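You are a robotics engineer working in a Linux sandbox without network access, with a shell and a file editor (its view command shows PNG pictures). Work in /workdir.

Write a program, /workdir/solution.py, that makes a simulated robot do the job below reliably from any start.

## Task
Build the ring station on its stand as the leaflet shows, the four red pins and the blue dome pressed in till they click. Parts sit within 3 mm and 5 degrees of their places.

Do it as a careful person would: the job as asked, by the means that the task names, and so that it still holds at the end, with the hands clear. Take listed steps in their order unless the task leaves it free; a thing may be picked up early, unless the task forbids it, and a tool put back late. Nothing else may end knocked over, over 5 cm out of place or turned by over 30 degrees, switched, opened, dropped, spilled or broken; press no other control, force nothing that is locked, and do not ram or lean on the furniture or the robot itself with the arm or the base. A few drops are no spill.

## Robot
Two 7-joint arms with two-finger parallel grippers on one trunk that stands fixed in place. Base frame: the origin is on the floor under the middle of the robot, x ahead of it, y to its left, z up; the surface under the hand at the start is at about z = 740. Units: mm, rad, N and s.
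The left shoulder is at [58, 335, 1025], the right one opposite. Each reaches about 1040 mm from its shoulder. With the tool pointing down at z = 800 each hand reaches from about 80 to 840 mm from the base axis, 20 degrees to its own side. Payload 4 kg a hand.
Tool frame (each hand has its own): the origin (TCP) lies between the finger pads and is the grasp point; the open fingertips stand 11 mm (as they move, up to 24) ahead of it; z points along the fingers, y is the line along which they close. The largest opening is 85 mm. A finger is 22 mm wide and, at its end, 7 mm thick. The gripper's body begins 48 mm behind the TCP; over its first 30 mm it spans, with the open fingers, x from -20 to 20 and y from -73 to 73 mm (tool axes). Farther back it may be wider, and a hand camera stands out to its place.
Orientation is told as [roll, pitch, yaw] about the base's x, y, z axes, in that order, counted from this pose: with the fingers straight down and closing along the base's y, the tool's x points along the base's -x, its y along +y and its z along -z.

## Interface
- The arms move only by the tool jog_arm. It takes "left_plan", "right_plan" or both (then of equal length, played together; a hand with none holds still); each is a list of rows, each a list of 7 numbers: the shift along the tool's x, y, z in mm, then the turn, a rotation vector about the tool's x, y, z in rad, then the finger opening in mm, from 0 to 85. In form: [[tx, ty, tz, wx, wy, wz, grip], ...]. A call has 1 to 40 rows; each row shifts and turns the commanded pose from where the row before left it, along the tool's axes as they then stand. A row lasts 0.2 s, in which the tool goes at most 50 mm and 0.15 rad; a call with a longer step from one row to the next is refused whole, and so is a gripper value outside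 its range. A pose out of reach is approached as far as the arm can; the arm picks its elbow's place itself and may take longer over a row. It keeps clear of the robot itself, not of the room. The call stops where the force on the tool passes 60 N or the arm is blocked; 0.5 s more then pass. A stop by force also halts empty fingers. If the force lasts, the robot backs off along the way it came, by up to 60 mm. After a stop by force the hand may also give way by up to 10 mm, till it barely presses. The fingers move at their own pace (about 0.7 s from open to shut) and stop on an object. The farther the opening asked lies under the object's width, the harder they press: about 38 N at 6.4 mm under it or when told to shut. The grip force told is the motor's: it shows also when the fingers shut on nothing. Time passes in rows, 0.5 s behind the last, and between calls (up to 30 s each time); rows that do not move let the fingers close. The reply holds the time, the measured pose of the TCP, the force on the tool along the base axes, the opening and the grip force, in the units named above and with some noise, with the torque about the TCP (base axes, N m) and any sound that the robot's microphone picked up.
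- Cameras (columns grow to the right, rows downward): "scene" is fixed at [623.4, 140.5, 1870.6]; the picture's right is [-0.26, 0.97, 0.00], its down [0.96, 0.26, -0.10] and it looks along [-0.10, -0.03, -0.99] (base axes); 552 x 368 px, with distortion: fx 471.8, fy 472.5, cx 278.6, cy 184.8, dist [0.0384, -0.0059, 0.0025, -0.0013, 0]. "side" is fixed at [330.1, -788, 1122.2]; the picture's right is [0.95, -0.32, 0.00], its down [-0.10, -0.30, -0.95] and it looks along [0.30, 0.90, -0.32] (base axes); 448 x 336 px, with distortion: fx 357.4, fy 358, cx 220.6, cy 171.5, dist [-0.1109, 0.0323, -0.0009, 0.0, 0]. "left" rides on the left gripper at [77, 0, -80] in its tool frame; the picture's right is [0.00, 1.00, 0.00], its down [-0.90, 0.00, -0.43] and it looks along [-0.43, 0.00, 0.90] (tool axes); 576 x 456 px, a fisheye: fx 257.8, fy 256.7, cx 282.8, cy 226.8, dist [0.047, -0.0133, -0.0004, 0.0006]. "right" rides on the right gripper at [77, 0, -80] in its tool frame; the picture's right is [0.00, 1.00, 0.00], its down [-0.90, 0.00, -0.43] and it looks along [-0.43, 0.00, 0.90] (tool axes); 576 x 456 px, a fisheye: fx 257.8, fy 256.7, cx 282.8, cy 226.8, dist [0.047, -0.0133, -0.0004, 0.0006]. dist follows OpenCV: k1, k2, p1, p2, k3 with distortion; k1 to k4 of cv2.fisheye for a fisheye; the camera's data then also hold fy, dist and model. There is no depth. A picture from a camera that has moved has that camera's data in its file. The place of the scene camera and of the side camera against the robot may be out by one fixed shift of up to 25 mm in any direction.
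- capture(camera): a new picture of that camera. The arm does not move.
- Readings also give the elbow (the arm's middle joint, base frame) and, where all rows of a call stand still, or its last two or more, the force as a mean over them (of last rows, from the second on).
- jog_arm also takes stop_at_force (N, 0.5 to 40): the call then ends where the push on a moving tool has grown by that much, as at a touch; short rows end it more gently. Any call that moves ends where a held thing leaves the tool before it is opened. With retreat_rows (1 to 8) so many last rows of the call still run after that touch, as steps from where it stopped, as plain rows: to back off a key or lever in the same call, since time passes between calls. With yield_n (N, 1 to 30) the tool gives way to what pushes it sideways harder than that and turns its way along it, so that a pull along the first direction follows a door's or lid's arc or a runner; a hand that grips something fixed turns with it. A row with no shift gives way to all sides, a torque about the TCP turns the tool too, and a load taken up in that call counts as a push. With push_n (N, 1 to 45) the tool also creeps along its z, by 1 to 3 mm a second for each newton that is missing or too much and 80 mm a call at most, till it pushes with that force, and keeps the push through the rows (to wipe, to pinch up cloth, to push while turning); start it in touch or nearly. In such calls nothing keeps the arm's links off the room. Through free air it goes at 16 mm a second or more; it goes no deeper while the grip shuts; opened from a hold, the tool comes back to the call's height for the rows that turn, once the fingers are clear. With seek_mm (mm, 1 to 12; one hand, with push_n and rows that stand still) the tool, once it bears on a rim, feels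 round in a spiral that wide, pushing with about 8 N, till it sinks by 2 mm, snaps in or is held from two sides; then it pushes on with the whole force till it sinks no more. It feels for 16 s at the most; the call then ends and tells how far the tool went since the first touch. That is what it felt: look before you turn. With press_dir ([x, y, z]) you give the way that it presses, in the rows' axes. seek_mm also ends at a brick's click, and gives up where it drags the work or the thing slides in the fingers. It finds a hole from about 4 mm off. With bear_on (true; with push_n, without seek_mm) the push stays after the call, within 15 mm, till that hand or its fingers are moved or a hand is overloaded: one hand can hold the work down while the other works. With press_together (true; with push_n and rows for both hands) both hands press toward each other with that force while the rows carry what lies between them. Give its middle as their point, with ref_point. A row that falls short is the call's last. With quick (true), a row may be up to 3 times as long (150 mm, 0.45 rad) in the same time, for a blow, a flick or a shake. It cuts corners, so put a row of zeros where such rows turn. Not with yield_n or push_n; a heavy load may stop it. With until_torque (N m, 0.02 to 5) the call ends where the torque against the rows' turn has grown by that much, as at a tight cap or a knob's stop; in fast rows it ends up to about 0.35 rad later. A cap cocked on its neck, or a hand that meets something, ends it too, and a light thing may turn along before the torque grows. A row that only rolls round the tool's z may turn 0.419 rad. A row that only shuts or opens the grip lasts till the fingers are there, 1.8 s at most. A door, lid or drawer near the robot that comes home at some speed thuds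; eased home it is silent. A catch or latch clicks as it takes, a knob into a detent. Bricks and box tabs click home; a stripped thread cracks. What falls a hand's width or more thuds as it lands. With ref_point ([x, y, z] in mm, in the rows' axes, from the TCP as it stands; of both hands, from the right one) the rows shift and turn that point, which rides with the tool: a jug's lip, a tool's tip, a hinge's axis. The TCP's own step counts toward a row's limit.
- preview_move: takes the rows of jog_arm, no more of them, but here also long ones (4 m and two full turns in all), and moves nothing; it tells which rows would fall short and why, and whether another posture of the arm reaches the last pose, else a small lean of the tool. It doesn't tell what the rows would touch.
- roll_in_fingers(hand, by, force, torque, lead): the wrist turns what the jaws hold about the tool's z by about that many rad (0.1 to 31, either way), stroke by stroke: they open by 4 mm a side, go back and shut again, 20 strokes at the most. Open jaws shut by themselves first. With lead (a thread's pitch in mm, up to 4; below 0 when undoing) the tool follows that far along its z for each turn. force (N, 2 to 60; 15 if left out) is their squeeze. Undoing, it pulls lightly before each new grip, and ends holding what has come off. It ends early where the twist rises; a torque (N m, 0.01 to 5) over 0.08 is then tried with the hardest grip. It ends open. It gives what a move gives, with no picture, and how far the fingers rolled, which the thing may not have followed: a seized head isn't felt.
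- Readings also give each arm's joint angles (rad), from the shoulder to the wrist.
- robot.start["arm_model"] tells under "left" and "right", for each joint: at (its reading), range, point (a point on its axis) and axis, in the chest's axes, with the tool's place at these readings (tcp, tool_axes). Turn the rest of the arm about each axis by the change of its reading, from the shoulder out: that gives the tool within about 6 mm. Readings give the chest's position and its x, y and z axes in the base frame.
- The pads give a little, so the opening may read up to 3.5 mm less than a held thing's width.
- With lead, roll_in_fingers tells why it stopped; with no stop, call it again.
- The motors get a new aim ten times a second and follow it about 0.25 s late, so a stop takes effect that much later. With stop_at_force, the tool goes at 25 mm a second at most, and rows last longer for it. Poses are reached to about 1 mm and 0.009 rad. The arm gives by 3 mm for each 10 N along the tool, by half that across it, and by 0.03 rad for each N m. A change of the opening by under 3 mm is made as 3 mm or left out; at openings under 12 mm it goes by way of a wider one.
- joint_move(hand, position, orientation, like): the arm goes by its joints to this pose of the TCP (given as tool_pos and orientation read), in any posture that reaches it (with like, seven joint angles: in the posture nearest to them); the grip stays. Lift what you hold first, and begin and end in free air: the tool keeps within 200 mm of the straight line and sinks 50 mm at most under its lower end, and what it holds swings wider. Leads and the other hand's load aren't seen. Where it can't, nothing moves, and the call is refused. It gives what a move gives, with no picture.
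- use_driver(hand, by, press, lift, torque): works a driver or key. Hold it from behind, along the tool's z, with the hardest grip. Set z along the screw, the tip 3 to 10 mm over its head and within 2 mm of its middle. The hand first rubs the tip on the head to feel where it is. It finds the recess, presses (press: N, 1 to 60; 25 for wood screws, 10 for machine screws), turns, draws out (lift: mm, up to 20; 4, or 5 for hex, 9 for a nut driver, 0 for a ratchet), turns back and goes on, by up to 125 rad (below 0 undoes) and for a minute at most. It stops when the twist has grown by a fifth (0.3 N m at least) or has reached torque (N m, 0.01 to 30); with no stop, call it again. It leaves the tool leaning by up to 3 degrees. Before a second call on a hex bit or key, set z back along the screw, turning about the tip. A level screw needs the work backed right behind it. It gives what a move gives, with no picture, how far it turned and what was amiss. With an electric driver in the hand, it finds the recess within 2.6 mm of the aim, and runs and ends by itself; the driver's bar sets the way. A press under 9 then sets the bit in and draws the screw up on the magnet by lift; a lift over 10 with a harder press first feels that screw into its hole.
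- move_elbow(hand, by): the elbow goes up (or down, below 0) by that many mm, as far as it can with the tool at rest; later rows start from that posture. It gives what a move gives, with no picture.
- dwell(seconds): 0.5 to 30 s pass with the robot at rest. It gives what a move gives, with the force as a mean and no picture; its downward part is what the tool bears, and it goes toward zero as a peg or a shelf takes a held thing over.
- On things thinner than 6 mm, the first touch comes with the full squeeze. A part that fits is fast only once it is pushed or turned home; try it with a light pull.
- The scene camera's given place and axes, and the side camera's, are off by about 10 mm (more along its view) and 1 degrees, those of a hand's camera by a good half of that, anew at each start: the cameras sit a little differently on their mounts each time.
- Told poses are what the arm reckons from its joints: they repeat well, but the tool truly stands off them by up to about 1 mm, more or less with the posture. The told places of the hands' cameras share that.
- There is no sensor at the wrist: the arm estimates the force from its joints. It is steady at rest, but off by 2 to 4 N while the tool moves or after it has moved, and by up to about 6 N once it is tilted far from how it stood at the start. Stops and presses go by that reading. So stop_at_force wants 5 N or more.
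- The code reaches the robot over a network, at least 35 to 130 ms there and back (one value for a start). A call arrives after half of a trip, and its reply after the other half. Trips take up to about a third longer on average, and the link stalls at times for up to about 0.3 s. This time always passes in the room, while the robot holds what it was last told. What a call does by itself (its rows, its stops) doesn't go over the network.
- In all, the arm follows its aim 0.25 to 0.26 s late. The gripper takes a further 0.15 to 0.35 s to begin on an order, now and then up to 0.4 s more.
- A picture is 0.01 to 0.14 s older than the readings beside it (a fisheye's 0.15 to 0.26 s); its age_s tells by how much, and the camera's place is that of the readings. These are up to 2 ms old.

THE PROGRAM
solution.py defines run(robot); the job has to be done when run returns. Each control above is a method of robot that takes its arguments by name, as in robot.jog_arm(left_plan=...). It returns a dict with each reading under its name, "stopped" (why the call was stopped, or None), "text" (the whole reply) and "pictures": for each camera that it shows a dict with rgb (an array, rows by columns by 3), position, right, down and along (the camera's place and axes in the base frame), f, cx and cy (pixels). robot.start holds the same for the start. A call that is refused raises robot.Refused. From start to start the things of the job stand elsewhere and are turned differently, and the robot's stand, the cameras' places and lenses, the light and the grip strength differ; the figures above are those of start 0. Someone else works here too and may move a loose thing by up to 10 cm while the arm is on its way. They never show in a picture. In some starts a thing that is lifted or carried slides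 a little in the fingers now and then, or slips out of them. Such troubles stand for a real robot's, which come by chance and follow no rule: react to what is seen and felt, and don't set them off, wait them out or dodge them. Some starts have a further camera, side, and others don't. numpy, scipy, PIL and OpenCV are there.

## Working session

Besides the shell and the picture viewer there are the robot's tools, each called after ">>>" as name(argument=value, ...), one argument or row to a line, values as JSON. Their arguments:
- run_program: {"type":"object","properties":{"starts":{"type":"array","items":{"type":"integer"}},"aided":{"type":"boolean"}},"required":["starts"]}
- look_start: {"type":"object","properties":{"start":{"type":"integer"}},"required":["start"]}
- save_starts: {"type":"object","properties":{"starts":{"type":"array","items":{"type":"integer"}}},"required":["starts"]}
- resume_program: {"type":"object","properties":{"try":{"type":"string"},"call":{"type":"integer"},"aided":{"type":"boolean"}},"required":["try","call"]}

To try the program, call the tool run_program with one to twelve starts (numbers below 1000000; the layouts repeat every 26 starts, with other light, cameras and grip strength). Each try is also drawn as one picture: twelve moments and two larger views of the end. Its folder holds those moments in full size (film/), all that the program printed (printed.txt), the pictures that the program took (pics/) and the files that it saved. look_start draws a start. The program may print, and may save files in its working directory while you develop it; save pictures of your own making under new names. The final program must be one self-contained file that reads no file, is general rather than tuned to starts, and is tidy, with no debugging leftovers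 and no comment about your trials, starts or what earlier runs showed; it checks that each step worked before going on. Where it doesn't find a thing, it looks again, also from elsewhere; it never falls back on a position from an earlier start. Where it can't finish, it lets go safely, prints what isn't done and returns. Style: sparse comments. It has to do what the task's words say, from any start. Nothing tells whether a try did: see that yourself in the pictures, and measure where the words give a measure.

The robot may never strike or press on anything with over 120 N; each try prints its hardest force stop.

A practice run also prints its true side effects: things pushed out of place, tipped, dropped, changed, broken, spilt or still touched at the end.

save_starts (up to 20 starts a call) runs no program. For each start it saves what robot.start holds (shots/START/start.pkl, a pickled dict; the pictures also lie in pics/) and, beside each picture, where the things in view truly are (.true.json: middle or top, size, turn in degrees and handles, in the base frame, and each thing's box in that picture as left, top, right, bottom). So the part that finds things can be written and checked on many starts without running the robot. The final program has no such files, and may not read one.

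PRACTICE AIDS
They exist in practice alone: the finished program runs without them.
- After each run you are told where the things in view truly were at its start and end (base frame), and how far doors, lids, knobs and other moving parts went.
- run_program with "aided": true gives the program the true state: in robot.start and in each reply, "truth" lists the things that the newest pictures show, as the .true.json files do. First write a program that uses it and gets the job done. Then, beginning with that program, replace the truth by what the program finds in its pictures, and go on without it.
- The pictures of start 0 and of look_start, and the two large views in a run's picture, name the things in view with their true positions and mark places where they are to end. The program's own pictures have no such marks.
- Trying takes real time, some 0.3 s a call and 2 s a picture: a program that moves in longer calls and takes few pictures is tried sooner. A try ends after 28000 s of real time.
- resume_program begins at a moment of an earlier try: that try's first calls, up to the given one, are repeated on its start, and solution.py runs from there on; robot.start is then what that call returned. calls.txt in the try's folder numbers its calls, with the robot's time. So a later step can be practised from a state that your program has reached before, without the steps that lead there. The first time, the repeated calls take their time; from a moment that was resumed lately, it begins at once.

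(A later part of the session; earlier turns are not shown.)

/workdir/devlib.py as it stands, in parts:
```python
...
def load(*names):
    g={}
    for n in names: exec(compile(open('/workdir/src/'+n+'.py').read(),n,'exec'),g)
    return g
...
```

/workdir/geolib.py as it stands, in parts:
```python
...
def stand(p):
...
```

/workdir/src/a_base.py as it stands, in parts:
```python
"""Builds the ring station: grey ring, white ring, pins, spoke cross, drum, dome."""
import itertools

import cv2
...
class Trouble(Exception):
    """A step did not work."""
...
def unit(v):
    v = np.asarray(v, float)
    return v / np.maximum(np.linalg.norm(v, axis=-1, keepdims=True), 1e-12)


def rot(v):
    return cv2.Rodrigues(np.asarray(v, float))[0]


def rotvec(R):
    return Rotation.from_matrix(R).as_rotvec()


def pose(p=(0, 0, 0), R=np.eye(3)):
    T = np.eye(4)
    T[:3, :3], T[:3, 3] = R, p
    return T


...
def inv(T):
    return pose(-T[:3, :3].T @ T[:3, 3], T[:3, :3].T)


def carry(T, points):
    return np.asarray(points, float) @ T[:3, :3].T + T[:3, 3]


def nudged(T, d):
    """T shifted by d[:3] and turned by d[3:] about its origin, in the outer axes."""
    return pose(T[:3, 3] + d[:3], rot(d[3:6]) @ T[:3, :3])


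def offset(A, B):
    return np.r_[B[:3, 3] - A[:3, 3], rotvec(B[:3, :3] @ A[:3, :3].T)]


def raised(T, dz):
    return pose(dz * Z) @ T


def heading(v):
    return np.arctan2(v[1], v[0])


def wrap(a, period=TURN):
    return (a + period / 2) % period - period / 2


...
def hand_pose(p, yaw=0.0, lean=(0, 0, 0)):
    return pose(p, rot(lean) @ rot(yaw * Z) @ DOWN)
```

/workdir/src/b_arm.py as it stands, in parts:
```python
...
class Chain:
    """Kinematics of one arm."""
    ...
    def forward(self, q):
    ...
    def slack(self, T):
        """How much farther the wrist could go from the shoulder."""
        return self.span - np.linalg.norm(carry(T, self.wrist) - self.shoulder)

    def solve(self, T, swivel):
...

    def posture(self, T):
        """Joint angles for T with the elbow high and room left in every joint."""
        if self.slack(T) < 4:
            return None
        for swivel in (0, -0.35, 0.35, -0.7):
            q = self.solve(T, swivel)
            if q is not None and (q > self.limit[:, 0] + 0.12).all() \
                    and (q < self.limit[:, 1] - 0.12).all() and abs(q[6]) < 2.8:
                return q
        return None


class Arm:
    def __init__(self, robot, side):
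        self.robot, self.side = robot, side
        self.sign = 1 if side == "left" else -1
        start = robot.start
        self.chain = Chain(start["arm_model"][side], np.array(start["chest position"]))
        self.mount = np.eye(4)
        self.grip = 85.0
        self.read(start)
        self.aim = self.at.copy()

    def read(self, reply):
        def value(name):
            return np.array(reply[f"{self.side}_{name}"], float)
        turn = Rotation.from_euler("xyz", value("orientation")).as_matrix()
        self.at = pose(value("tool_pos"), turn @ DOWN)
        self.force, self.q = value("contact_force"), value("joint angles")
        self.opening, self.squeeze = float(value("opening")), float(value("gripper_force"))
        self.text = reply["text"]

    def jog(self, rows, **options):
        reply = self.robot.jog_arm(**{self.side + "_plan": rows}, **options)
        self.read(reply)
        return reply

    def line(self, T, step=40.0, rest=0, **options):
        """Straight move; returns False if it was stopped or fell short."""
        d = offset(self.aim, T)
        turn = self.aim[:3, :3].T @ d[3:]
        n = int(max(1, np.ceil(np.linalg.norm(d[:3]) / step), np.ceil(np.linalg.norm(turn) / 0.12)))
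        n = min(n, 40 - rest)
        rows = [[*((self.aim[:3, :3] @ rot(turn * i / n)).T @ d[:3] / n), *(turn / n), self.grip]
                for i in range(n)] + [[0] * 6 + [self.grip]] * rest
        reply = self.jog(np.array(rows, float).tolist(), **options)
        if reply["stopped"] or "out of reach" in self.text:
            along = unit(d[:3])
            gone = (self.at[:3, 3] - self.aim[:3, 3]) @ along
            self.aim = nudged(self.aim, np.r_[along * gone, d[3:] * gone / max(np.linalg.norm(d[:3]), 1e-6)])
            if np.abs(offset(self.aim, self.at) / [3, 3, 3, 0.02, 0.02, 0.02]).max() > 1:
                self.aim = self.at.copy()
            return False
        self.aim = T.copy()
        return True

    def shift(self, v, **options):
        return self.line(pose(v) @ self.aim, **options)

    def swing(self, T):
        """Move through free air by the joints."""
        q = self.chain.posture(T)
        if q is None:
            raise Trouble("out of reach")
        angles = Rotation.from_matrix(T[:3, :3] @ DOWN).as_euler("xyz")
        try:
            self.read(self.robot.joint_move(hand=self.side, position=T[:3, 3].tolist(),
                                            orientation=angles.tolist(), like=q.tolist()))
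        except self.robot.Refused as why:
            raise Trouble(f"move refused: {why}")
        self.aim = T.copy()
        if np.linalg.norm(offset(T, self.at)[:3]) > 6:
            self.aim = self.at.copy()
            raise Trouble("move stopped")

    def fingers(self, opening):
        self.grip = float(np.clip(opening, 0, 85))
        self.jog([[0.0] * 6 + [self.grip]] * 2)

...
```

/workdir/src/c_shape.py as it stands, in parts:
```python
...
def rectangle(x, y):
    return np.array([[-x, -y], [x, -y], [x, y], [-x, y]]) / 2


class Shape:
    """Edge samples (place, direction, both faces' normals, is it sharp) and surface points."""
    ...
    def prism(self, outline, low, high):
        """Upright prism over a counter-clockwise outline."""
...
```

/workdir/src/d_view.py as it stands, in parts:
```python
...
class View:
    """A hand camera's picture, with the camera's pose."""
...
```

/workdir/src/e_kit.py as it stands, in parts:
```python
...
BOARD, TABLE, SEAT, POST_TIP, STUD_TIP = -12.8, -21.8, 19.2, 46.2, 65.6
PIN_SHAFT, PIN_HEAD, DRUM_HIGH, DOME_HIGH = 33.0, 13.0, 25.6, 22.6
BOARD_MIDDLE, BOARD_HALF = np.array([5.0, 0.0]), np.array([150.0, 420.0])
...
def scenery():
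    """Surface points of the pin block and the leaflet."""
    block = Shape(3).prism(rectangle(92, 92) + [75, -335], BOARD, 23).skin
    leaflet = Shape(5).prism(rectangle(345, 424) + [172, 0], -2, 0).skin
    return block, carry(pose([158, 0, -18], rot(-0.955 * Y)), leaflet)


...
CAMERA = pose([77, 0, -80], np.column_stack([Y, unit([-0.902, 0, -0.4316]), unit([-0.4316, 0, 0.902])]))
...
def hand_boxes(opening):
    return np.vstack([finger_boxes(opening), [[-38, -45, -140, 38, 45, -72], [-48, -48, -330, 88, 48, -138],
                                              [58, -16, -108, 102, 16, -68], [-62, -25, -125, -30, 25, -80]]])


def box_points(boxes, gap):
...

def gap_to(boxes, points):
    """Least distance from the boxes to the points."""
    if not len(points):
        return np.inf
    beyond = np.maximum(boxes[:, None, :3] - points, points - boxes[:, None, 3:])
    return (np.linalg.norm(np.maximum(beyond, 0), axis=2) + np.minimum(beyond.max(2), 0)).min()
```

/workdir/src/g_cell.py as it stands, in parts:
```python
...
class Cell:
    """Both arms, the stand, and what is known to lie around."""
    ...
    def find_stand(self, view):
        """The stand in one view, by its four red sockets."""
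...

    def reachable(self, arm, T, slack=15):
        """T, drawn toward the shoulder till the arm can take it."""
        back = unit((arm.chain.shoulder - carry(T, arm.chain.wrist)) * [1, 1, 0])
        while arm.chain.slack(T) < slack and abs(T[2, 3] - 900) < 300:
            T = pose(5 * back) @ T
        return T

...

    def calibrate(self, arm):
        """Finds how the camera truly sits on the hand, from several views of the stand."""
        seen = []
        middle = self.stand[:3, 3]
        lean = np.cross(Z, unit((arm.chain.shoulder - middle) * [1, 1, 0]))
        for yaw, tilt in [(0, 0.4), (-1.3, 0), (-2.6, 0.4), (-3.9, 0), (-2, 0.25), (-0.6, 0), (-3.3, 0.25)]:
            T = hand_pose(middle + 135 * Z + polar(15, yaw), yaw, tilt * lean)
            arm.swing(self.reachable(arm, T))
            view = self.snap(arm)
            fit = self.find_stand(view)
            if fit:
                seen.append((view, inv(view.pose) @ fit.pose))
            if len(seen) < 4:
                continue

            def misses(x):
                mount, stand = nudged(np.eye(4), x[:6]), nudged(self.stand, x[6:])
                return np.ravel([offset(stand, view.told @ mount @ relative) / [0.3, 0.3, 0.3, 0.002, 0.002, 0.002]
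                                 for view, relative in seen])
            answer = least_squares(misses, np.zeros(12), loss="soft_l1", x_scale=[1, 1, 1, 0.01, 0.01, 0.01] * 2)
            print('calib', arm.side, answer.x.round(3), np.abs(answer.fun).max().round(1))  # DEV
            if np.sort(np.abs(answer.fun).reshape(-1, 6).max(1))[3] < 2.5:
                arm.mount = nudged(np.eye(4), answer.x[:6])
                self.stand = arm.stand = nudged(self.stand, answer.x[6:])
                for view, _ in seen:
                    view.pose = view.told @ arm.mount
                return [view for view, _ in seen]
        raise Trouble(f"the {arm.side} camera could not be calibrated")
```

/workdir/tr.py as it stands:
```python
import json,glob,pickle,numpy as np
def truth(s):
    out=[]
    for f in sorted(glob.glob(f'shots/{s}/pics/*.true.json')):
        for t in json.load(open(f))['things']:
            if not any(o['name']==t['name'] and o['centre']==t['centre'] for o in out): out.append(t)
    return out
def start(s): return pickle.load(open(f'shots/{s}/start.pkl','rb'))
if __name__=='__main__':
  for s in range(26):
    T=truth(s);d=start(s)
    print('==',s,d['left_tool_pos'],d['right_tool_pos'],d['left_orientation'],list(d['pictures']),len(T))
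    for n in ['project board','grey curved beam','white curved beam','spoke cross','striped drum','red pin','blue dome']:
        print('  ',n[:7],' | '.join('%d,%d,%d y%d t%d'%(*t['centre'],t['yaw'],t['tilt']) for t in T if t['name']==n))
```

View /workdir/start0/pics/000_scene.png

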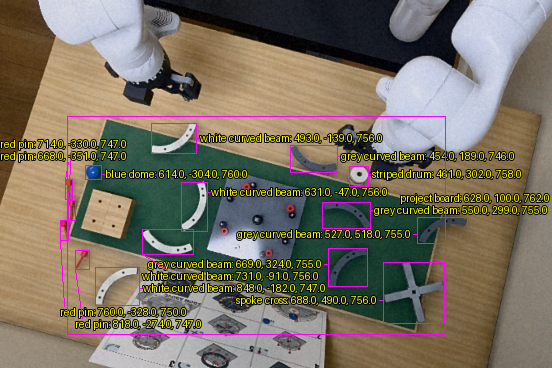

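View /workdir/start0/pics/000_side.png

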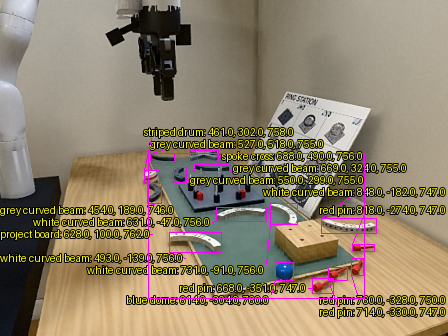

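```bash
cd /workdir; python tr.py | cut -c1-170 | grep -v '^==' | awk '{ if ($1=="project") printf("\n#%d ", n++); else printf("\n   "); printf("%s",$0)}' | head -200; tail -5 runs/008_start1/calls.txt | cut -c1-300
```

```text
#0    project 628,100,762 y-90 t0
      grey cu 550,299,755 y80 t0 | 454,189,746 y-99 t0 | 527,518,755 y128 t0 | 669,324,755 y149 t0
      white c 848,-182,747 y146 t0 | 631,-47,756 y-6 t0 | 493,-139,756 y-43 t0 | 731,-91,756 y-93 t0
      spoke c 688,490,756 y118 t0
      striped 461,302,758 y73 t15
      red pin 668,-351,747 y-74 t90 | 760,-328,750 y-59 t97 | 714,-330,747 y-73 t90 | 818,-274,747 y-102 t90
      blue do 614,-304,760 y47 t0
#1    project 
      grey cu 499,20,753 y179 t6 | 508,124,751 y73 t11 | 682,348,755 y87 t0 | 756,185,755 y-179 t0
      white c 508,-260,754 y164 t7 | 485,-120,747 y-110 t0 | 763,-521,747 y-176 t0 | 889,-345,747 y88 t0
      spoke c 805,337,756 y-111 t0
      striped 630,158,762 y-120 t0
      red pin 640,-366,756 y-53 t90 | 536,-354,756 y-17 t90 | 578,-386,756 y-17 t90 | 586,-464,753 y-57 t108
      blue do 645,-320,760 y-76 t0
#2    project 
      grey cu 468,25,753 y-101 t15 | 489,432,755 y-72 t0 | 667,241,755 y-89 t0 | 592,394,755 y61 t0
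      white c 516,-166,756 y118 t0 | 604,-214,756 y-78 t0 | 667,-143,756 y-89 t0 | 834,-340,747 y80 t0
      spoke c 745,393,756 y-176 t0
      striped 467,293,759 y-114 t20
      red pin 497,-78,756 y18 t90 | 495,-274,756 y71 t90 | 627,-358,756 y63 t90 | 677,-352,756 y114 t90
      blue do 494,-328,760 y-147 t0
#3    project 628,-50,762 y-90 t0
      grey cu 631,358,755 y-49 t0 | 488,-23,755 y82 t0 | 702,109,755 y30 t0 | 461,178,752 y69 t13
      white c 479,-429,756 y-53 t0 | 603,-240,756 y-92 t0 | 397,-278,747 y-112 t0 | 652,-489,752 y161 t11
      spoke c 798,285,754 y35 t7
      striped 470,308,759 y162 t22
      red pin 744,-201,756 y-171 t90 | 702,-320,756 y78 t90 | 764,-423,756 y140 t90 | 562,-219,756 y-169 t90
      blue do 678,-199,760 y-137 t0
#4    project 
      grey cu 537,298,755 y40 t0 | 518,166,752 y89 t20 | 717,291,755 y-89 t0 | 781,293,755 y-93 t0
      white c 430,121,747 y85 t0 | 628,-334,754 y21 t11 | 793,-125,756 y-101 t0 | 868,-248,753 y-3 t9
      spoke c 776,485,756 y63 t0
      striped 519,394,759 y-84 t22
      red pin 674,-130,756 y92 t90 | 746,-356,747 y-176 t90 | 628,-142,756 y49 t90 | 504,-122,747 y-177 t90
      blue do 570,-167,760 y44 t0
#5    project 
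      grey cu 499,257,752 y-34 t6 | 515,-78,751 y83 t12 | 497,98,752 y-39 t6 | 724,137,755 y-179 t0
      white c 657,-273,756 y-87 t0 | 634,-432,753 y-7 t15 | 541,-261,756 y116 t0 | 782,-228,756 y93 t0
      spoke c 730,372,756 y-99 t0
      striped 645,227,762 y60 t0
      red pin 738,-423,751 y-148 t101 | 877,-262,747 y-21 t90 | 810,-410,756 y-126 t92 | 839,-355,747 y4 t90
      blue do 651,-160,760 y46 t0
#6    project 
      grey cu 486,311,755 y-2 t0 | 456,113,751 y64 t11 | 635,225,755 y-103 t0 | 731,243,755 y-93 t0
      white c 608,-365,756 y85 t0 | 414,-116,747 y-111 t0 | 667,-143,756 y-89 t0 | 851,-241,747 y-178 t0
      spoke c 699,505,753 y-149 t5
      striped 543,464,762 y93 t0
      red pin 670,-361,756 y41 t90 | 825,-411,747 y-35 t90 | 530,-187,756 y-156 t90 | 744,-376,756 y-104 t90
      blue do 540,-279,760 y-110 t0
#7    project 628,100,762 y-90 t0
      grey cu 493,241,755 y9 t0 | 704,305,755 y-149 t0 | 607,468,755 y102 t0 | 429,142,751 y152 t9
      white c 539,-95,756 y-87 t0 | 603,-90,756 y-92 t0 | 711,-91,756 y-63 t0 | 628,-337,754 y42 t8
      spoke c 730,465,756 y5 t0
      striped 469,438,759 y-179 t22
      red pin 496,-164,756 y114 t90 | 624,-197,756 y-155 t90 | 757,-333,747 y-65 t90
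      blue do 434,23,751 y67 t0
#8    project 
      grey cu 464,198,746 y-37 t0 | 653,294,755 y-92 t0 | 520,450,754 y-114 t12 | 781,294,755 y-93 t0
      white c 570,-270,756 y-136 t0 | 653,-90,756 y-92 t0 | 717,-93,756 y-89 t0 | 852,-253,753 y-135 t10
      spoke c 655,495,756 y-180 t0
      striped 514,348,758 y-163 t17
      red pin 768,-75,756 y141 t90 | 504,-78,747 y-154 t90 | 671,-340,747 y-36 t90 | 837,-163,747 y-3 t90
      blue do 751,-348,751 y-154 t0
#9    project 628,-50,762 y-90 t0
      grey cu 315,44,746 y-120 t0 | 603,144,755 y-92 t0 | 516,137,755 y-89 t0 | 731,143,755 y-93 t0
      white c 444,-253,753 y-5 t5 | 517,-376,756 y-98 t0 | 586,-232,756 y126 t0 | 731,-241,756 y-93 t0
      spoke c 727,332,756 y-47 t0
      striped 534,362,762 y-56 t0
      red pin 645,-413,756 y-120 t90 | 801,-442,747 y159 t90 | 660,-191,756 y-30 t90 | 658,-500,747 y-111 t90
      blue do 595,-435,760 y-1 t0
#10    project 
      grey cu 583,571,746 y-155 t0 | 483,83,755 y-99 t0 | 667,291,755 y-89 t0 | 731,293,755 y-93 t0
      white c 664,-99,756 y-85 t0 | 604,-176,756 y86 t0 | 806,-280,753 y28 t6 | 731,-91,756 y-93 t0
      spoke c 753,511,756 y107 t0
      striped 538,415,762 y65 t0
      red pin 468,-225,749 y31 t96 | 529,-140,756 y-129 t90 | 495,-129,756 y50 t90 | 743,-180,756 y89 t90
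      blue do 541,-240,760 y83 t0
#11    project 628,50,762 y-90 t0
      grey cu 503,255,755 y41 t0 | 412,82,746 y82 t0 | 494,448,755 y88 t0 | 731,243,755 y-93 t0
      white c 508,-145,756 y69 t0 | 558,-367,756 y8 t0 | 816,-314,753 y-15 t9 | 708,-125,756 y132 t0
      spoke c 699,460,756 y-153 t0
      striped 649,324,762 y95 t0
      red pin 481,-307,752 y164 t104 | 594,-238,756 y169 t90 | 643,-349,756 y100 t90 | 748,-247,756 y-172 t90
      blue do 636,-440,751 y171 t0
#12    project 628,50,762 y-90 t0
      grey cu 505,409,755 y-84 t0 | 614,282,755 y-89 t0 | 667,241,755 y-89 t0 | 765,313,755 y21 t0
      white c 469,-119,755 y176 t7 | 603,-140,756 y-92 t0 | 667,-143,756 y-89 t0 | 530,-248,756 y177 t0
      spoke c 625,451,756 y7 t0
      striped 497,191,762 y-97 t0
      red pin 412,-46,747 y-67 t90 | 553,-369,752 y-84 t103 | 753,-298,756 y178 t90 | 727,-399,747 y-97 t90
      blue do 844,-265,751 y136 t0
#13    project 628,50,762 y-90 t0
      grey cu 561,233,755 y101 t0 | 397,213,746 y-154 t0 | 398,369,746 y139 t0 | 789,311,754 y-11 t7
      white c 469,-26,753 y91 t21 | 674,-150,756 y43 t0 | 814,-282,753 y174 t5 | 598,-298,756 y-53 t0
      spoke c 676,526,752 y-162 t4
      striped 663,348,762 y58 t0
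      red pin 497,-110,756 y-42 t90 | 486,-326,756 y-47 t90 | 519,-362,756 y-98 t90 | 676,-365,756 y98 t90
      blue do 613,-440,751 y153 t0
#14    project 
      grey cu 527,327,755 y176 t8 | 632,338,755 y82 t0 | 548,501,755 y79 t0 | 781,293,755 y-93 t0
      white c 557,-160,756 y87 t0 | 532,165,756 y102 t0 | 708,-78,756 y165 t0 | 854,-217,753 y-36 t10
      spoke c 782,497,756 y-50 t0
      striped 710,360,762 y-99 t0
      red pin 492,-218,747 y151 t90 | 662,-231,756 y108 t90 | 505,-168,747 y-112 t90 | 635,-365,747 y84 t90
      blue do 605,-315,760 y93 t0
#15    project 628,0,762 y-90 t0
      grey cu 577,251,755 y125 t0 | 472,217,754 y-84 t19 | 667,191,755 y-89 t0 | 731,193,755 y-93 t0
      white c 460,-75,753 y-64 t9 | 556,-251,756 y-135 t0 | 667,-193,756 y-89 t0 | 735,-176,756 y-73 t0
      spoke c 720,431,755 y-73 t7
      striped 503,375,762 y-81 t0
      red pin 548,-143,756 y65 t90 | 522,-378,756 y124 t90 | 790,-375,747 y-20 t90 | 451,-267,747 y111 t90
      blue do 684,-403,760 y150 t0
#16    project 
      grey cu 539,139,755 y-87 t0 | 603,144,755 y-92 t0 | 335,94,746 y-92 t0 | 687,128,755 y-64 t0
      white c 561,-271,756 y-64 t0 | 581,-485,754 y-87 t7 | 699,-231,756 y-162 t0 | 886,-345,747 y33 t0
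      spoke c 725,303,756 y178 t0
      striped 554,381,759 y-125 t20
      red pin 455,-176,747 y-160 t90 | 492,-336,756 y45 t90 | 451,-250,747 y-170 t90 | 756,-137,756 y8 t90
      blue do 504,-382,760 y110 t0
#17    project 
      grey cu 548,401,755 y105 t0 | 421,153,746 y136 t0 | 667,241,755 y-89 t0 | 731,244,755 y-93 t0
      white c 539,-145,756 y-87 t0 | 596,-167,756 y86 t0 | 667,-143,756 y-89 t0 | 731,-140,756 y-93 t0
      spoke c 759,431,756 y-88 t0
      striped 466,303,758 y143 t18
      red pin 798,-234,747 y-7 t90 | 530,-308,756 y-44 t90 | 477,-146,756 y-154 t90 | 437,-216,747 y-12 t90
      blue do 507,-354,760 y-22 t0
#18    project 628,0,762 y-90 t0
      grey cu 468,301,752 y86 t19 | 494,24,755 y92 t0 | 667,191,755 y-89 t0 | 731,193,755 y-93 t0
      white c 474,-247,756 y32 t10 | 603,-190,756 y-92 t0 | 737,-221,756 y93 t0 | 907,-343,747 y125 t0
      spoke c 723,356,756 y80 t0
      striped 526,167,762 y170 t0
      red pin 761,19,756 y116 t90 | 638,-299,756 y167 t90 | 485,-350,756 y-32 t90 | 611,-354,756 y97 t90
      blue do 731,-462,751 y3 t0
#19    project 628,-50,762 y-90 t0
      grey cu 412,-8,746 y-62 t0 | 603,144,755 y-92 t0 | 667,141,755 y-89 t0 | 731,143,755 y-93 t0
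      white c 666,-474,755 y-24 t13 | 616,-303,756 y91 t0 | 667,-243,756 y-89 t0 | 731,-241,756 y-93 t0
      spoke c 744,360,756 y-139 t0
      striped 551,367,762 y-43 t0
      red pin 492,-371,756 y35 t90 | 826,-311,747 y26 t90 | 830,-430,747 y-27 t90 | 779,-458,751 y20 t101
      blue do 537,-439,760 y-47 t0
#20    project 
      grey cu 567,400,755 y-162 t0 | 469,59,746 y87 t0 | 472,254,746 y-71 t0 | 747,277,755 y159 t0
      white c 524,-52,756 y-11 t8 | 653,-90,756 y-92 t0 | 717,-93,756 y-89 t0 | 664,-337,752 y5 t17
      spoke c 749,480,756 y-162 t0
      striped 541,482,762 y-21 t0
      red pin 855,-225,747 y-70 t90 | 829,-310,756 y63 t90 | 799,-122,756 y-138 t90 | 670,-210,756 y79 t90
      blue do 570,-153,760 y-80 t0
#21    project 628,-50,762 y-90 t0
      grey cu 577,190,755 y132 t0 | 380,90,746 y-36 t0 | 667,141,755 y-89 t0 | 731,143,755 y-93 t0
      white c 539,-245,756 y-87 t0 | 464,-88,753 y-107 t11 | 694,-541,747 y19 t0 | 697,-217,756 y46 t0
      spoke c 750,365,756 y-122 t0
      striped 508,354,762 y-168 t0
      red pin 512,-373,756 y172 t90 | 475,-236,751 y-150 t100 | 595,-321,756 y118 t90
      blue do 624,-437,760 y141 t0
#22    project 628,100,762 y-90 t0
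      grey cu 539,289,755 y-87 t0 | 603,294,755 y-92 t0 | 667,291,755 y-89 t0 | 731,294,755 y-93 t0
      white c 465,-173,754 y-76 t12 | 603,-90,756 y-92 t0 | 542,-182,756 y87 t0 | 818,-223,753 y12 t9
      spoke c 664,510,756 y-148 t0
      striped 497,400,762 y-72 t0
      red pin 520,-299,756 y156 t90 | 755,-295,756 y-170 t90 | 669,-332,747 y-81 t90 | 609,-226,756 y100 t90
      blue do 622,-316,760 y-115 t0
#23    project 
      grey cu 477,105,751 y-172 t9 | 825,459,755 y-107 t0 | 704,314,755 y74 t0 | 781,294,755 y-93 t0
      white c 589,-95,756 y-87 t0 | 702,-138,756 y-95 t0 | 502,-4,752 y55 t11 | 781,-90,756 y-93 t0
      spoke c 668,490,756 y20 t0
      striped 467,237,753 y73 t0
      red pin 669,-293,756 y-130 t90 | 764,-315,753 y-118 t106 | 749,-333,750 y-93 t97 | 815,26,756 y103 t90
      blue do 585,-265,760 y171 t0
#24    project 628,-50,762 y-90 t0
      grey cu 539,139,755 y-87 t0 | 417,184,746 y-130 t0 | 667,141,755 y-89 t0 | 737,179,755 y109 t0
      white c 447,-32,753 y-17 t5 | 469,-260,753 y91 t21 | 581,-258,756 y22 t0 | 814,-406,752 y-137 t11
      spoke c 736,368,756 y36 t0
      striped 490,312,762 y115 t0
      red pin 621,-197,756 y100 t90 | 715,-461,756 y-118 t90 | 637,-468,752 y-92 t103 | 757,-267,756 y93 t90
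      blue do 514,-406,760 y39 t0
#25    project 628,100,762 y-90 t0
      grey cu 487,247,755 y-19 t0 | 575,401,755 y168 t0 | 667,291,755 y-89 t0 | 501,505,755 y-11 t0
      white c 539,-95,756 y-87 t0 | 611,-297,756 y-125 t0 | 428,-84,747 y-148 t0 | 419,53,747 y-74 t0
      spoke c 757,459,756 y21 t0
      striped 427,331,753 y-131 t0
      red pin 525,-241,756 y-160 t90 | 739,-59,756 y-179 t90 | 751,-314,756 y-84 t90 | 742,-151,756 y-169 t90
      blue do 785,-224,758 y-169 t3177 231.4 s dwell
78 231.5 s capture
79 232.8 s jog_arm
80 233.9 s dwell
81 234.0 s capture
```

```bash
cd /workdir; cat > t1.py <<'EOF'
from devlib import *
from tr import *
g=load('a_base','b_arm');globals().update(g)
np.set_printoptions(suppress=True,precision=2,linewidth=150)
d=start(1)
for side in ('left','right'):
    print(side);m=d['arm_model'][side]
    for k in m: print(k,np.array(m[k]).round(2).tolist())
ch=Chain(d['arm_model']['right'],np.array(d['chest position']))
for p,lean in [([894,-390,865],-.3),([768,-566,865],-.3),([591,-509,865],0)]:
    T=hand_pose(p,0,(0,lean,0))
    back = unit((ch.shoulder - carry(T, ch.wrist)) * [1, 1, 0])
    while ch.slack(T)<15: T=pose(5*back)@T
    print(T[:3,3],ch.slack(T),[ch.solve(T,s) for s in (0,-.35,.35,-.7)])
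EOF
python t1.py
```

```text
left
at [-0.13, 0.49, -0.7, 1.38, 0.31, 1.39, 2.58]
range [[-3.05, 3.05], [-2.2, 2.2], [-3.05, 3.05], [0.03, 2.53], [-3.05, 3.05], [-2.04, 2.04], [-3.05, 3.05]]
point [[60.0, 330.0, -128.4], [59.3, 335.3, 0.0], [155.7, 354.4, 186.1], [250.0, 361.8, 374.1], [420.4, 247.0, 338.7], [508.4, 191.2, 319.7], [508.5, 190.8, 152.2]]
axis [[0.0, 0.0, -1.0], [-0.13, 0.99, 0.0], [0.46, 0.06, 0.88], [0.46, 0.83, -0.3], [0.83, -0.53, -0.18], [0.53, 0.85, -0.0], [0.0, -0.0, -1.0]]Traceback (most recent call last):
  File "/workdir/t1.py", line 8, in <module>
    for k in m: print(k,np.array(m[k]).round(2).tolist())
                        ~~~~~~~~~~~~~~~~~~~~^^^
numpy._core._exceptions._UFuncOutputCastingError: Cannot cast ufunc 'multiply' output from dtype('float64') to dtype('bool') with casting rule 'same_kind'
```

```bash
cd /workdir; sed -i 's/    for k in m: print(k,np.array(m\[k\]).round(2).tolist())/    print({k:m[k] for k in m if k not in ("at","range","point","axis")})/' t1.py; python t1.py
```

```text
left
{'slides': [False, False, False, False, False, False, False], 'tcp': [508.7, 190.5, 10.2], 'tool_axes': [[-1.0, -0.0008, -0.0011], [-0.0008, 1.0, -0.0016], [0.0011, -0.0016, -1.0]]}
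right
{'slides': [False, False, False, False, False, False, False], 'tcp': [423.2, -181.0, 50.4], 'tool_axes': [[-1.0, 0.0014, -0.0022], [0.0014, 1.0, 0.0014], [0.0022, 0.0014, -1.0]]}
[ 854.11 -387.05  865.  ] 16.242887197927416 [array([-0.08,  1.19,  0.  ,  0.44, -0.03,  1.21, -3.05]), array([-0.15,  1.21, -0.35,  0.43,  0.33,  1.22, -3.14]), array([-0.02,  1.19,  0.35,  0.45, -0.38,  1.23, -2.97]), array([-0.2 ,  1.25, -0.7 ,  0.42,  0.68,  1.26,  3.07])]
[ 768. -566.  865.] 61.594738476340126 [array([-0.37,  1.02,  0.  ,  0.83, -0.13,  1.02, -2.72]), array([-0.49,  1.04, -0.35,  0.82,  0.23,  1.02, -2.89]), array([-0.24,  1.02,  0.35,  0.84, -0.47,  1.06, -2.57]), array([-0.59,  1.11, -0.7 ,  0.81,  0.6 ,  1.08, -3.04])]
[ 591. -509.  865.] 155.3644476499461 [array([-0.33,  0.75,  0.  ,  1.34, -0.  ,  1.05, -2.81]), array([-0.51,  0.79, -0.35,  1.33,  0.28,  1.07, -3.02]), array([-0.14,  0.77,  0.35,  1.35, -0.27,  1.07, -2.61]), array([-0.68,  0.87, -0.7 ,  1.32,  0.57,  1.15,  3.07])]
```

```bash
cd /workdir; python - <<'EOF'
import re
s=open('src/b_arm.py').read()
a=s.index('    def posture(self, T):');b=s.index('class Arm:')
s=s[:a]+'''    def posture(self, T):
        """Joint angles for T with the elbow high, the wrist bent and room left in every joint."""
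        if self.slack(T) < 6:
            return None
        q = self.solve(T, 0)
        room = q is not None and (q > self.limit[:, 0] + 0.2).all() and (q < self.limit[:, 1] - 0.2).all()
        return q if room and q[5] > 0.3 and abs(q[6]) < 2.75 else None


'''+s[b:]
a=s.index('    def line(self, T');b=s.index('    def shift(self')
s=s[:a]+'''    def follow(self, path, rest=0, **options):
        """Goes through the poses; returns False if it was stopped or fell short."""
        for first in range(0, len(path), 36):
            stops = [self.aim] + path[first:first + 36]
            steps = [inv(a) @ b for a, b in zip(stops, stops[1:])]
            rows = [[*step[:3, 3], *rotvec(step[:3, :3]), self.grip] for step in steps]
            reply = self.jog(np.array(rows + [[0] * 6 + [self.grip]] * rest).tolist(), **options)
            if reply["stopped"] or "out of reach" in self.text:
                self.aim = self.at.copy()
                return False
            self.aim = stops[-1].copy()
        return True

    def line(self, T, step=40.0, **options):
        start, d = self.aim, offset(self.aim, T)
        if self.follow(between(start, T, step), **options):
            return True
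        share = (self.at[:3, 3] - start[:3, 3]) @ d[:3] / max(d[:3] @ d[:3], 1e-6)
        halt = nudged(start, d * share)
        if np.abs(offset(halt, self.at) / [3, 3, 3, 0.02, 0.02, 0.02]).max() < 1:
            self.aim = halt
        return False

'''+s[b:]
s=s.replace('''        self.text = reply["text"]
''','''        self.text, self.stopped = reply["text"], reply.get("stopped")
''')
open('src/b_arm.py','w').write(s)
s=open('src/a_base.py').read()
s=s.replace('''def raised(T, dz):''','''def between(A, B, step=40.0):
    """Poses from A (left out) to B, near enough to each other for one row each."""
    d = offset(A, B)
    n = int(max(1, np.ceil(np.linalg.norm(d[:3]) / step), np.ceil(np.linalg.norm(d[3:]) / 0.13)))
    return [nudged(A, d * (i + 1) / n) for i in range(n)]


def raised(T, dz):''')
open('src/a_base.py','w').write(s)
s=open('src/e_kit.py').read()
a=s.index('def gap_to(')
s=s[:a]+'''@functools.lru_cache(None)
def hand_points(opening):
    boxes = hand_boxes(opening)
    return np.vstack([box_points(boxes[[0, 1, 5, 6]], 2.5), box_points(boxes, 9)])


class Ground:
    """Height map, in 1 mm cells, of the table and what is on it."""
    CORNER, SIZE = np.array([100, -800]), (1100, 1600)

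    def __init__(self, heights):
        self.heights = heights

    @classmethod
    def bare(cls, stand):
        grid = np.moveaxis(np.indices(cls.SIZE), 0, -1) + cls.CORNER
        local = (grid - stand[:2, 3]) @ stand[:2, :2]
        on_board = (np.abs(local - BOARD_MIDDLE) < BOARD_HALF).all(-1)
        return cls(np.float32(stand[2, 3] + np.where(on_board, BOARD, TABLE)))

    def cells(self, points):
        cells = np.clip(np.round(points[..., :2] - self.CORNER), 0, np.array(self.SIZE) - 1).astype(int)
        return cells[..., 0], cells[..., 1]

    def under(self, points):
        return self.heights[self.cells(points)]

    def plus(self, points, margin):
        """With these surface points on it, widened by the margin."""
        layer = np.zeros_like(self.heights)
        np.maximum.at(layer, self.cells(points), points[:, 2])
        disc = cv2.getStructuringElement(cv2.MORPH_ELLIPSE, (2 * margin + 1,) * 2)
        return Ground(np.maximum(self.heights, cv2.dilate(layer, disc)))

    def gap(self, points):
        """How far the points could sink."""
        return float((points[:, 2] - self.under(points)).min())


'''
open('src/e_kit.py','w').write(s)
s=open('src/a_base.py').read()
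s=s.replace('import itertools\n','import functools\nimport itertools\n')
open('src/a_base.py','w').write(s)

s=open('src/g_cell.py').read()
a=s.index('    def reachable(');b=s.index('    def calibrate(')
s=s[:a]+'''    def settle_on(self, stand):
        """Takes this as the stand's pose, with the table level under it."""
        self.stand = pose(stand[:3, 3], rot(heading(stand[:3, 0]) * Z))
        self.floor = Ground.bare(self.stand)
        self.fixed = carry(self.stand, np.vstack([self.shape.skin, self.block, self.leaflet]))
        self.skyline = self.floor.plus(self.fixed, 25)
        self.skyline.heights = np.maximum(self.skyline.heights, self.stand[2, 3] + BOARD + DRUM_HIGH)

    def aloft(self, arm, T, room=15):
        """T, raised till the hand and its load clear everything."""
        body = np.vstack([hand_points(round(arm.grip)), arm.load])
        return raised(T, max(0, room - self.skyline.gap(carry(T, body))))

    def travel(self, arm, T):
        """Up, across on the way that the joints would take, and down to T."""
        goal = arm.chain.posture(T)
        if goal is None:
            raise Trouble("a pose is out of reach")
        first, last = self.aloft(arm, arm.aim), self.aloft(arm, T)
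        if arm.q[5] > 0.1:
            errors = [offset(arm.chain.forward(q)[0], end) for q, end in ((arm.q, first), (goal, last))]
            shares = np.linspace(0, 1, int(np.abs(goal - arm.q).sum() / 0.1) + 2)
            way = [nudged(arm.chain.forward(arm.q + s * (goal - arm.q))[0], (1 - s) * errors[0] + s * errors[1])
                   for s in shares]
            way = [self.aloft(arm, P) for P in way]
            path = between(arm.aim, first)
            for P, after in zip(way, way[1:]):
                if len(between(path[-1], after)) > 1:
                    path += between(path[-1], P)
            arm.follow(path + between(path[-1], last))
            if arm.stopped:
                raise Trouble(f"the move was stopped: {arm.stopped}")
        print('travel', arm.side, (arm.q - goal).round(1), offset(last, arm.aim).round(1)[:3])  # DEV
        if np.abs(arm.q - goal).max() > 0.7 or np.abs(offset(last, arm.aim)).max() > 0.1:
            arm.line(self.aloft(arm, arm.aim, 50))
            arm.swing(self.aloft(arm, T, 50), goal)
        if np.abs(offset(T, arm.aim)).max() > 0.01 and not arm.line(T):
            raise Trouble("the hand did not get there")

    def park(self, arm):
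        T = hand_pose([330, 470 * arm.sign, 960], np.pi + 0.4 * arm.sign)
        if np.linalg.norm(arm.aim[:3, 3] - T[:3, 3]) > 20:
            self.travel(arm, T)

    def vantage(self, arm, point, distance, turns=(0, 0.8, -0.8, 1.6, -1.6)):
        """The handiest pose from which the camera sees the point from about that far."""
        away = unit((point - arm.chain.shoulder) * [1, 1, 0])
        options = []
        for turn, lean, back in itertools.product(turns, (0, 0.25, 0.5), (0, 40, 80, 160)):
            T = hand_pose((0, 0, 0), heading(-away) + turn, lean * np.cross(away, Z))
            T[:3, 3] = point - carry(T @ CAMERA, distance * Z) - back * away
            T = self.aloft(arm, T)
            slant = np.linalg.norm(unit(carry(T @ CAMERA, 0 * Z) - point)[:2])
            options.append((slant + back / 200 + 0.15 * abs(wrap(arm.q[6] - turn)), T))
        for _, T in sorted(options, key=lambda option: option[0]):
            if arm.chain.posture(T) is not None:
                return T
        raise Trouble("no place to look from")

    def look(self, arm, point, distance, **options):
        self.travel(arm, self.vantage(arm, np.array(point, float), distance, **options))
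        return self.snap(arm)

'''+s[b:]
a=s.index('        middle = self.stand[:3, 3]');b=s.index('            fit = self.find_stand(view)')
s=s[:a]+'''        for turn in (2.4, 0.9, -0.7, -2.2, -1.4, 0, 1.6):
            view = self.look(arm, self.stand[:3, 3] + 15 * Z, 205, turns=[turn])
'''+s[b:]
s=s.replace('''                self.stand = arm.stand = nudged(self.stand, answer.x[6:])
''','''                arm.stand = nudged(self.stand, answer.x[6:])
                self.settle_on(arm.stand)
''')
s=s.replace("print('calib', arm.side, answer.x.round(3), np.abs(answer.fun).max().round(1))","print('calib', arm.side, answer.x[:6].round(3), nudged(self.stand, answer.x[6:])[:3, 3].round(1), np.abs(answer.fun).max().round(1))")
open('src/g_cell.py','w').write(s)
s=open('src/b_arm.py').read()
s=s.replace('''    def swing(self, T):
        """Move through free air by the joints."""
        q = self.chain.posture(T)
        if q is None:
            raise Trouble("out of reach")
''','''    def swing(self, T, q):
        """Move through free air by the joints, into a posture like q."""
''')
s=s.replace("        self.grip = 85.0\n","        self.grip, self.load = 85.0, np.zeros((0, 3))\n")
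open('src/b_arm.py','w').write(s)
s=open('src/e_kit.py').read()
s=s.replace("leaflet = Shape(5).prism(rectangle(345, 424) + [172, 0], -2, 0).skin","leaflet = Shape(3).prism(rectangle(345, 424) + [172, 0], -2, 0).skin")
s=s.replace("block = Shape(3)","block = Shape(2)")
open('src/e_kit.py','w').write(s)
EOF
cat > src/run_data.py <<'EOF'
def run(robot):
    import pickle,time
    np.set_printoptions(suppress=True,linewidth=150)
    t0=time.time();cell=Cell(robot);data=[];raw=[]
    cap=robot.capture
    class W:
        def __getattr__(s,n): return getattr(robot,n)
        def capture(s,**k):
            r=cap(**k);raw.append(r);return r
    cell.robot=W()
    snap0=cell.snap;tag=['calib']
    def snap(arm):
        v=snap0(arm);r=raw[-1];data.append(dict(tag=tag[0],side=arm.side,pic=r['pictures'][arm.side],opening=arm.opening,truth=r.get('truth')));return v
    cell.snap=snap
    fits=[cell.find_stand(View(robot.start['pictures'][a.side])) for a in cell.arms]
    cell.settle_on(max([f for f in fits if f],key=lambda f:f.score).pose)
    for a in cell.arms: a.fingers(20)
    cell.park(cell.arms[1])
    things=[]
    def note(tr):
        if isinstance(tr,dict): tr=tr['things']
        for t in tr or []:
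            if not any(np.linalg.norm(np.subtract(o['centre'],t['centre']))<5 for o in things): things.append(t)
    note(robot.start['truth'])
    for a in cell.arms:
        tag[0]='calib';cell.calibrate(a);tag[0]='survey'
        for x,y in [(770,200),(770,440),(560,480),(400,330),(400,80)]:
            try:
                cell.look(a,[x,y*a.sign+25,755],290,turns=[0,.5,-.5]);note(data[-1]['truth'])
            except Trouble as e: print('TROUBLE',x,y,e)
        done=set()
        for t in list(things):
            c=np.array(t['centre'],float)
            if t['name'] not in (('spoke cross','striped drum') if a.side=='left' else ('red pin','blue dome')) or t['name'] in done:continue
            done.add(t['name']);tag[0]='close '+t['name']
            for turn in (-1.2,1.2):
                try: cell.look(a,c,140,turns=[turn])
                except Trouble as e: print('TROUBLE',c,e)
        cell.park(a)
    print(time.time()-t0,a.text.split('\n')[0])
    pickle.dump(dict(data=data,mount={a.side:a.mount for a in cell.arms},stand={a.side:a.stand for a in cell.arms},things=things),open('data.pkl','wb'))
EOF
cat src/a_base.py src/b_arm.py src/c_shape.py src/d_view.py src/e_kit.py src/g_cell.py src/run_data.py > solution.py
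cat > t2.py <<'EOF'
from devlib import *
from tr import *
g=load('a_base','b_arm','c_shape','d_view','e_kit','g_cell');globals().update(g)
np.set_printoptions(suppress=True,precision=2,linewidth=150)
class R: pass
for s,st in ((1,(673,-50)),(0,(623,100)),(4,(673,100))):
    r=R();r.start=start(s);cell=Cell(r);t=time.time();cell.settle_on(pose([*st,761.7]));print(time.time()-t)
    for a in cell.arms:
        a.grip=20
        for turn in (2.4,.9,-.7,-2.2):
            t=time.time()
            try:T=cell.vantage(a,cell.stand[:3,3]+15*Z,205,[turn]);print(a.side,turn,T[:3,3],T[:3,2],a.chain.posture(T),round(time.time()-t,2))
            except Trouble as e:print(a.side,turn,e)
        if s==1:
          for x,y in [(770,200),(770,440),(560,480),(400,330),(400,80)]:
            T=cell.vantage(a,np.array([x,y*a.sign+25,755.]),290,[0,.5,-.5]);print(' s',(T@CAMERA)[:3,3],T[:3,2],a.chain.posture(T))
          print(a.chain.posture(hand_pose([330, 470 * a.sign, 960], np.pi + 0.4 * a.sign)))
print(len(hand_points(20)))
EOF
python t2.py
```

```text
0.3037686347961426
left 2.4 [648.19 -25.26 876.26] [ 0.21 -0.13 -0.97] [ 0.54  0.87  0.    1.1  -0.01  0.93 -2.37] 0.01
left 0.9 [661.66 -32.26 880.13] [ 0.21 -0.13 -0.97] [ 0.54  0.9   0.    1.01 -0.01  0.98 -0.87] 0.0
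left -0.7 [654.29 -46.99 880.53] [ 0.21 -0.13 -0.97] [0.56 0.9  0.   1.   0.   0.98 0.7 ] 0.0
left -2.2 [640.53 -40.58 876.69] [ 0.21 -0.13 -0.97] [0.57 0.87 0.   1.09 0.   0.93 2.19] 0.0
 s [ 754.62  227.39 1044.58] [ 0.47 -0.07 -0.88] [ 0.14  0.64  0.    1.44 -0.01  0.56  0.02]
 s [ 754.69  462.21 1044.58] [ 0.47  0.09 -0.88] [-0.19  0.65  0.    1.42 -0.01  0.57  0.02]
 s [ 580.26  575.22 1035.64] [ 0.23  0.08 -0.97] [-0.39  0.45  0.    1.67 -0.02  0.78 -0.42]
 s [ 438.2   417.31 1035.64] [ 0.25  0.01 -0.97] [-0.17  0.05  0.    2.22 -0.05  0.62 -0.35]
 s [ 468.17  131.34 1035.64] [ 0.2  -0.14 -0.97] [ 0.51  0.2   0.    2.05 -0.04  0.65 -0.39]
[-0.48  0.1   0.    2.06  0.    0.99  0.08]
right 2.4 [662.05 -46.53 881.62] [ 0.  0. -1.] [ 0.44  1.01  0.    0.74 -0.    1.39  2.4 ] 0.0
right 0.9 [651.94 -49.86 880.13] [ 0.22  0.1  -0.97] [0.44 0.79 0.   1.25 0.   0.85 0.89] 0.0
right -0.7 [660.29 -64.06 880.53] [ 0.22  0.1  -0.97] [ 0.41  0.79  0.    1.24 -0.01  0.86 -0.67] 0.0
right -2.2 [670.78 -61.27 881.62] [ 0.  0. -1.] [ 0.41  1.02  0.    0.73 -0.    1.4  -2.18] 0.0
 s [ 754.81 -178.42 1044.58] [ 0.47  0.11 -0.88] [ 0.21  0.66  0.    1.41 -0.01  0.58  0.02]
 s [ 754.53 -413.26 1044.58] [ 0.48 -0.05 -0.88] [-0.12  0.63  0.    1.45 -0.01  0.56  0.02]
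 s [ 614.53 -406.34 1035.64] [ 0.24 -0.06 -0.97] [-0.2   0.42  0.    1.72  0.01  0.76  0.45]
 s [ 436.28 -241.56 1035.64] [ 0.25  0.02 -0.97] [0.15 0.05 0.   2.22 0.03 0.62 0.42]
 s [ 394.17   17.85 1035.64] [ 0.19  0.16 -0.97] [0.74 0.26 0.   1.96 0.02 0.67 0.43]
[-0.48  0.1   0.    2.06 -0.    0.99  0.08]
0.26825499534606934
left 2.4 [618.16 110.41 881.62] [ 0.  0. -1.] [ 0.37  0.82  0.    1.13  0.    1.18 -2.38] 0.01
left 0.9 [608.87 115.61 880.13] [ 0.23 -0.09 -0.97] [ 0.37  0.65  0.    1.53 -0.01  0.71 -0.87] 0.0
left -0.7 [604.05  99.87 880.53] [ 0.23 -0.09 -0.97] [0.4  0.65 0.   1.52 0.   0.72 0.69] 0.0
left -2.2 [613.2   94.02 881.62] [ 0.  0. -1.] [0.4  0.83 0.   1.13 0.   1.19 2.19] 0.0
right 2.4 [611.56 100.95 881.62] [ 0.  0. -1.] [0.66 1.16 0.   0.42 0.   1.56 2.4 ] 0.01
right 0.9 [602.44  95.45 880.13] [ 0.2   0.15 -0.97] [0.66 0.87 0.   1.08 0.   0.94 0.89] 0.01
right -0.7 [613.74  83.47 880.53] [ 0.2   0.15 -0.97] [ 0.64  0.87  0.    1.07 -0.01  0.95 -0.67] 0.0
right -2.2 [623.34  88.52 881.62] [ 0.  0. -1.] [ 0.64  1.17  0.    0.39  0.    1.58 -2.18] 0.01
0.23631525039672852
left 2.4 [667.88 110.28 881.62] [ 0.  0. -1.] [ 0.34  0.95  0.    0.88  0.    1.32 -2.38] 0.01
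left 0.9 [658.46 115.23 880.13] [ 0.23 -0.09 -0.97] [ 0.34  0.75  0.    1.34 -0.01  0.81 -0.87] 0.0
left -0.7 [654.06  99.36 880.53] [ 0.23 -0.09 -0.97] [0.37 0.75 0.   1.33 0.   0.81 0.7 ] 0.0
left -2.2 [663.36  93.76 881.62] [ 0.  0. -1.] [0.37 0.95 0.   0.87 0.   1.32 2.2 ] 0.0
right 2.4 [640.67  86.52 876.26] [ 0.2   0.14 -0.97] [0.62 0.94 0.   0.95 0.   1.   2.4 ] 0.0
right 0.9 [652.27  96.29 880.13] [ 0.2   0.14 -0.97] [0.62 0.98 0.   0.85 0.   1.06 0.9 ] 0.0
right -0.7 [663.07  83.86 880.53] [ 0.2   0.14 -0.97] [ 0.6   0.98  0.    0.84 -0.01  1.07 -0.68] 0.0
right -2.2 [651.9   73.59 876.69] [ 0.2   0.14 -0.97] [ 0.59  0.94  0.    0.94 -0.01  1.01 -2.17] 0.0
4840
```

```bash
cd /workdir; sed -i 's/0.15 \* abs(wrap(arm.q\[6\] - turn))/0.15 * np.linalg.norm(offset(arm.aim, T)[3:])/' src/g_cell.py; cat src/a_base.py src/b_arm.py src/c_shape.py src/d_view.py src/e_kit.py src/g_cell.py src/run_data.py > solution.py
```

```text
(no output)
```

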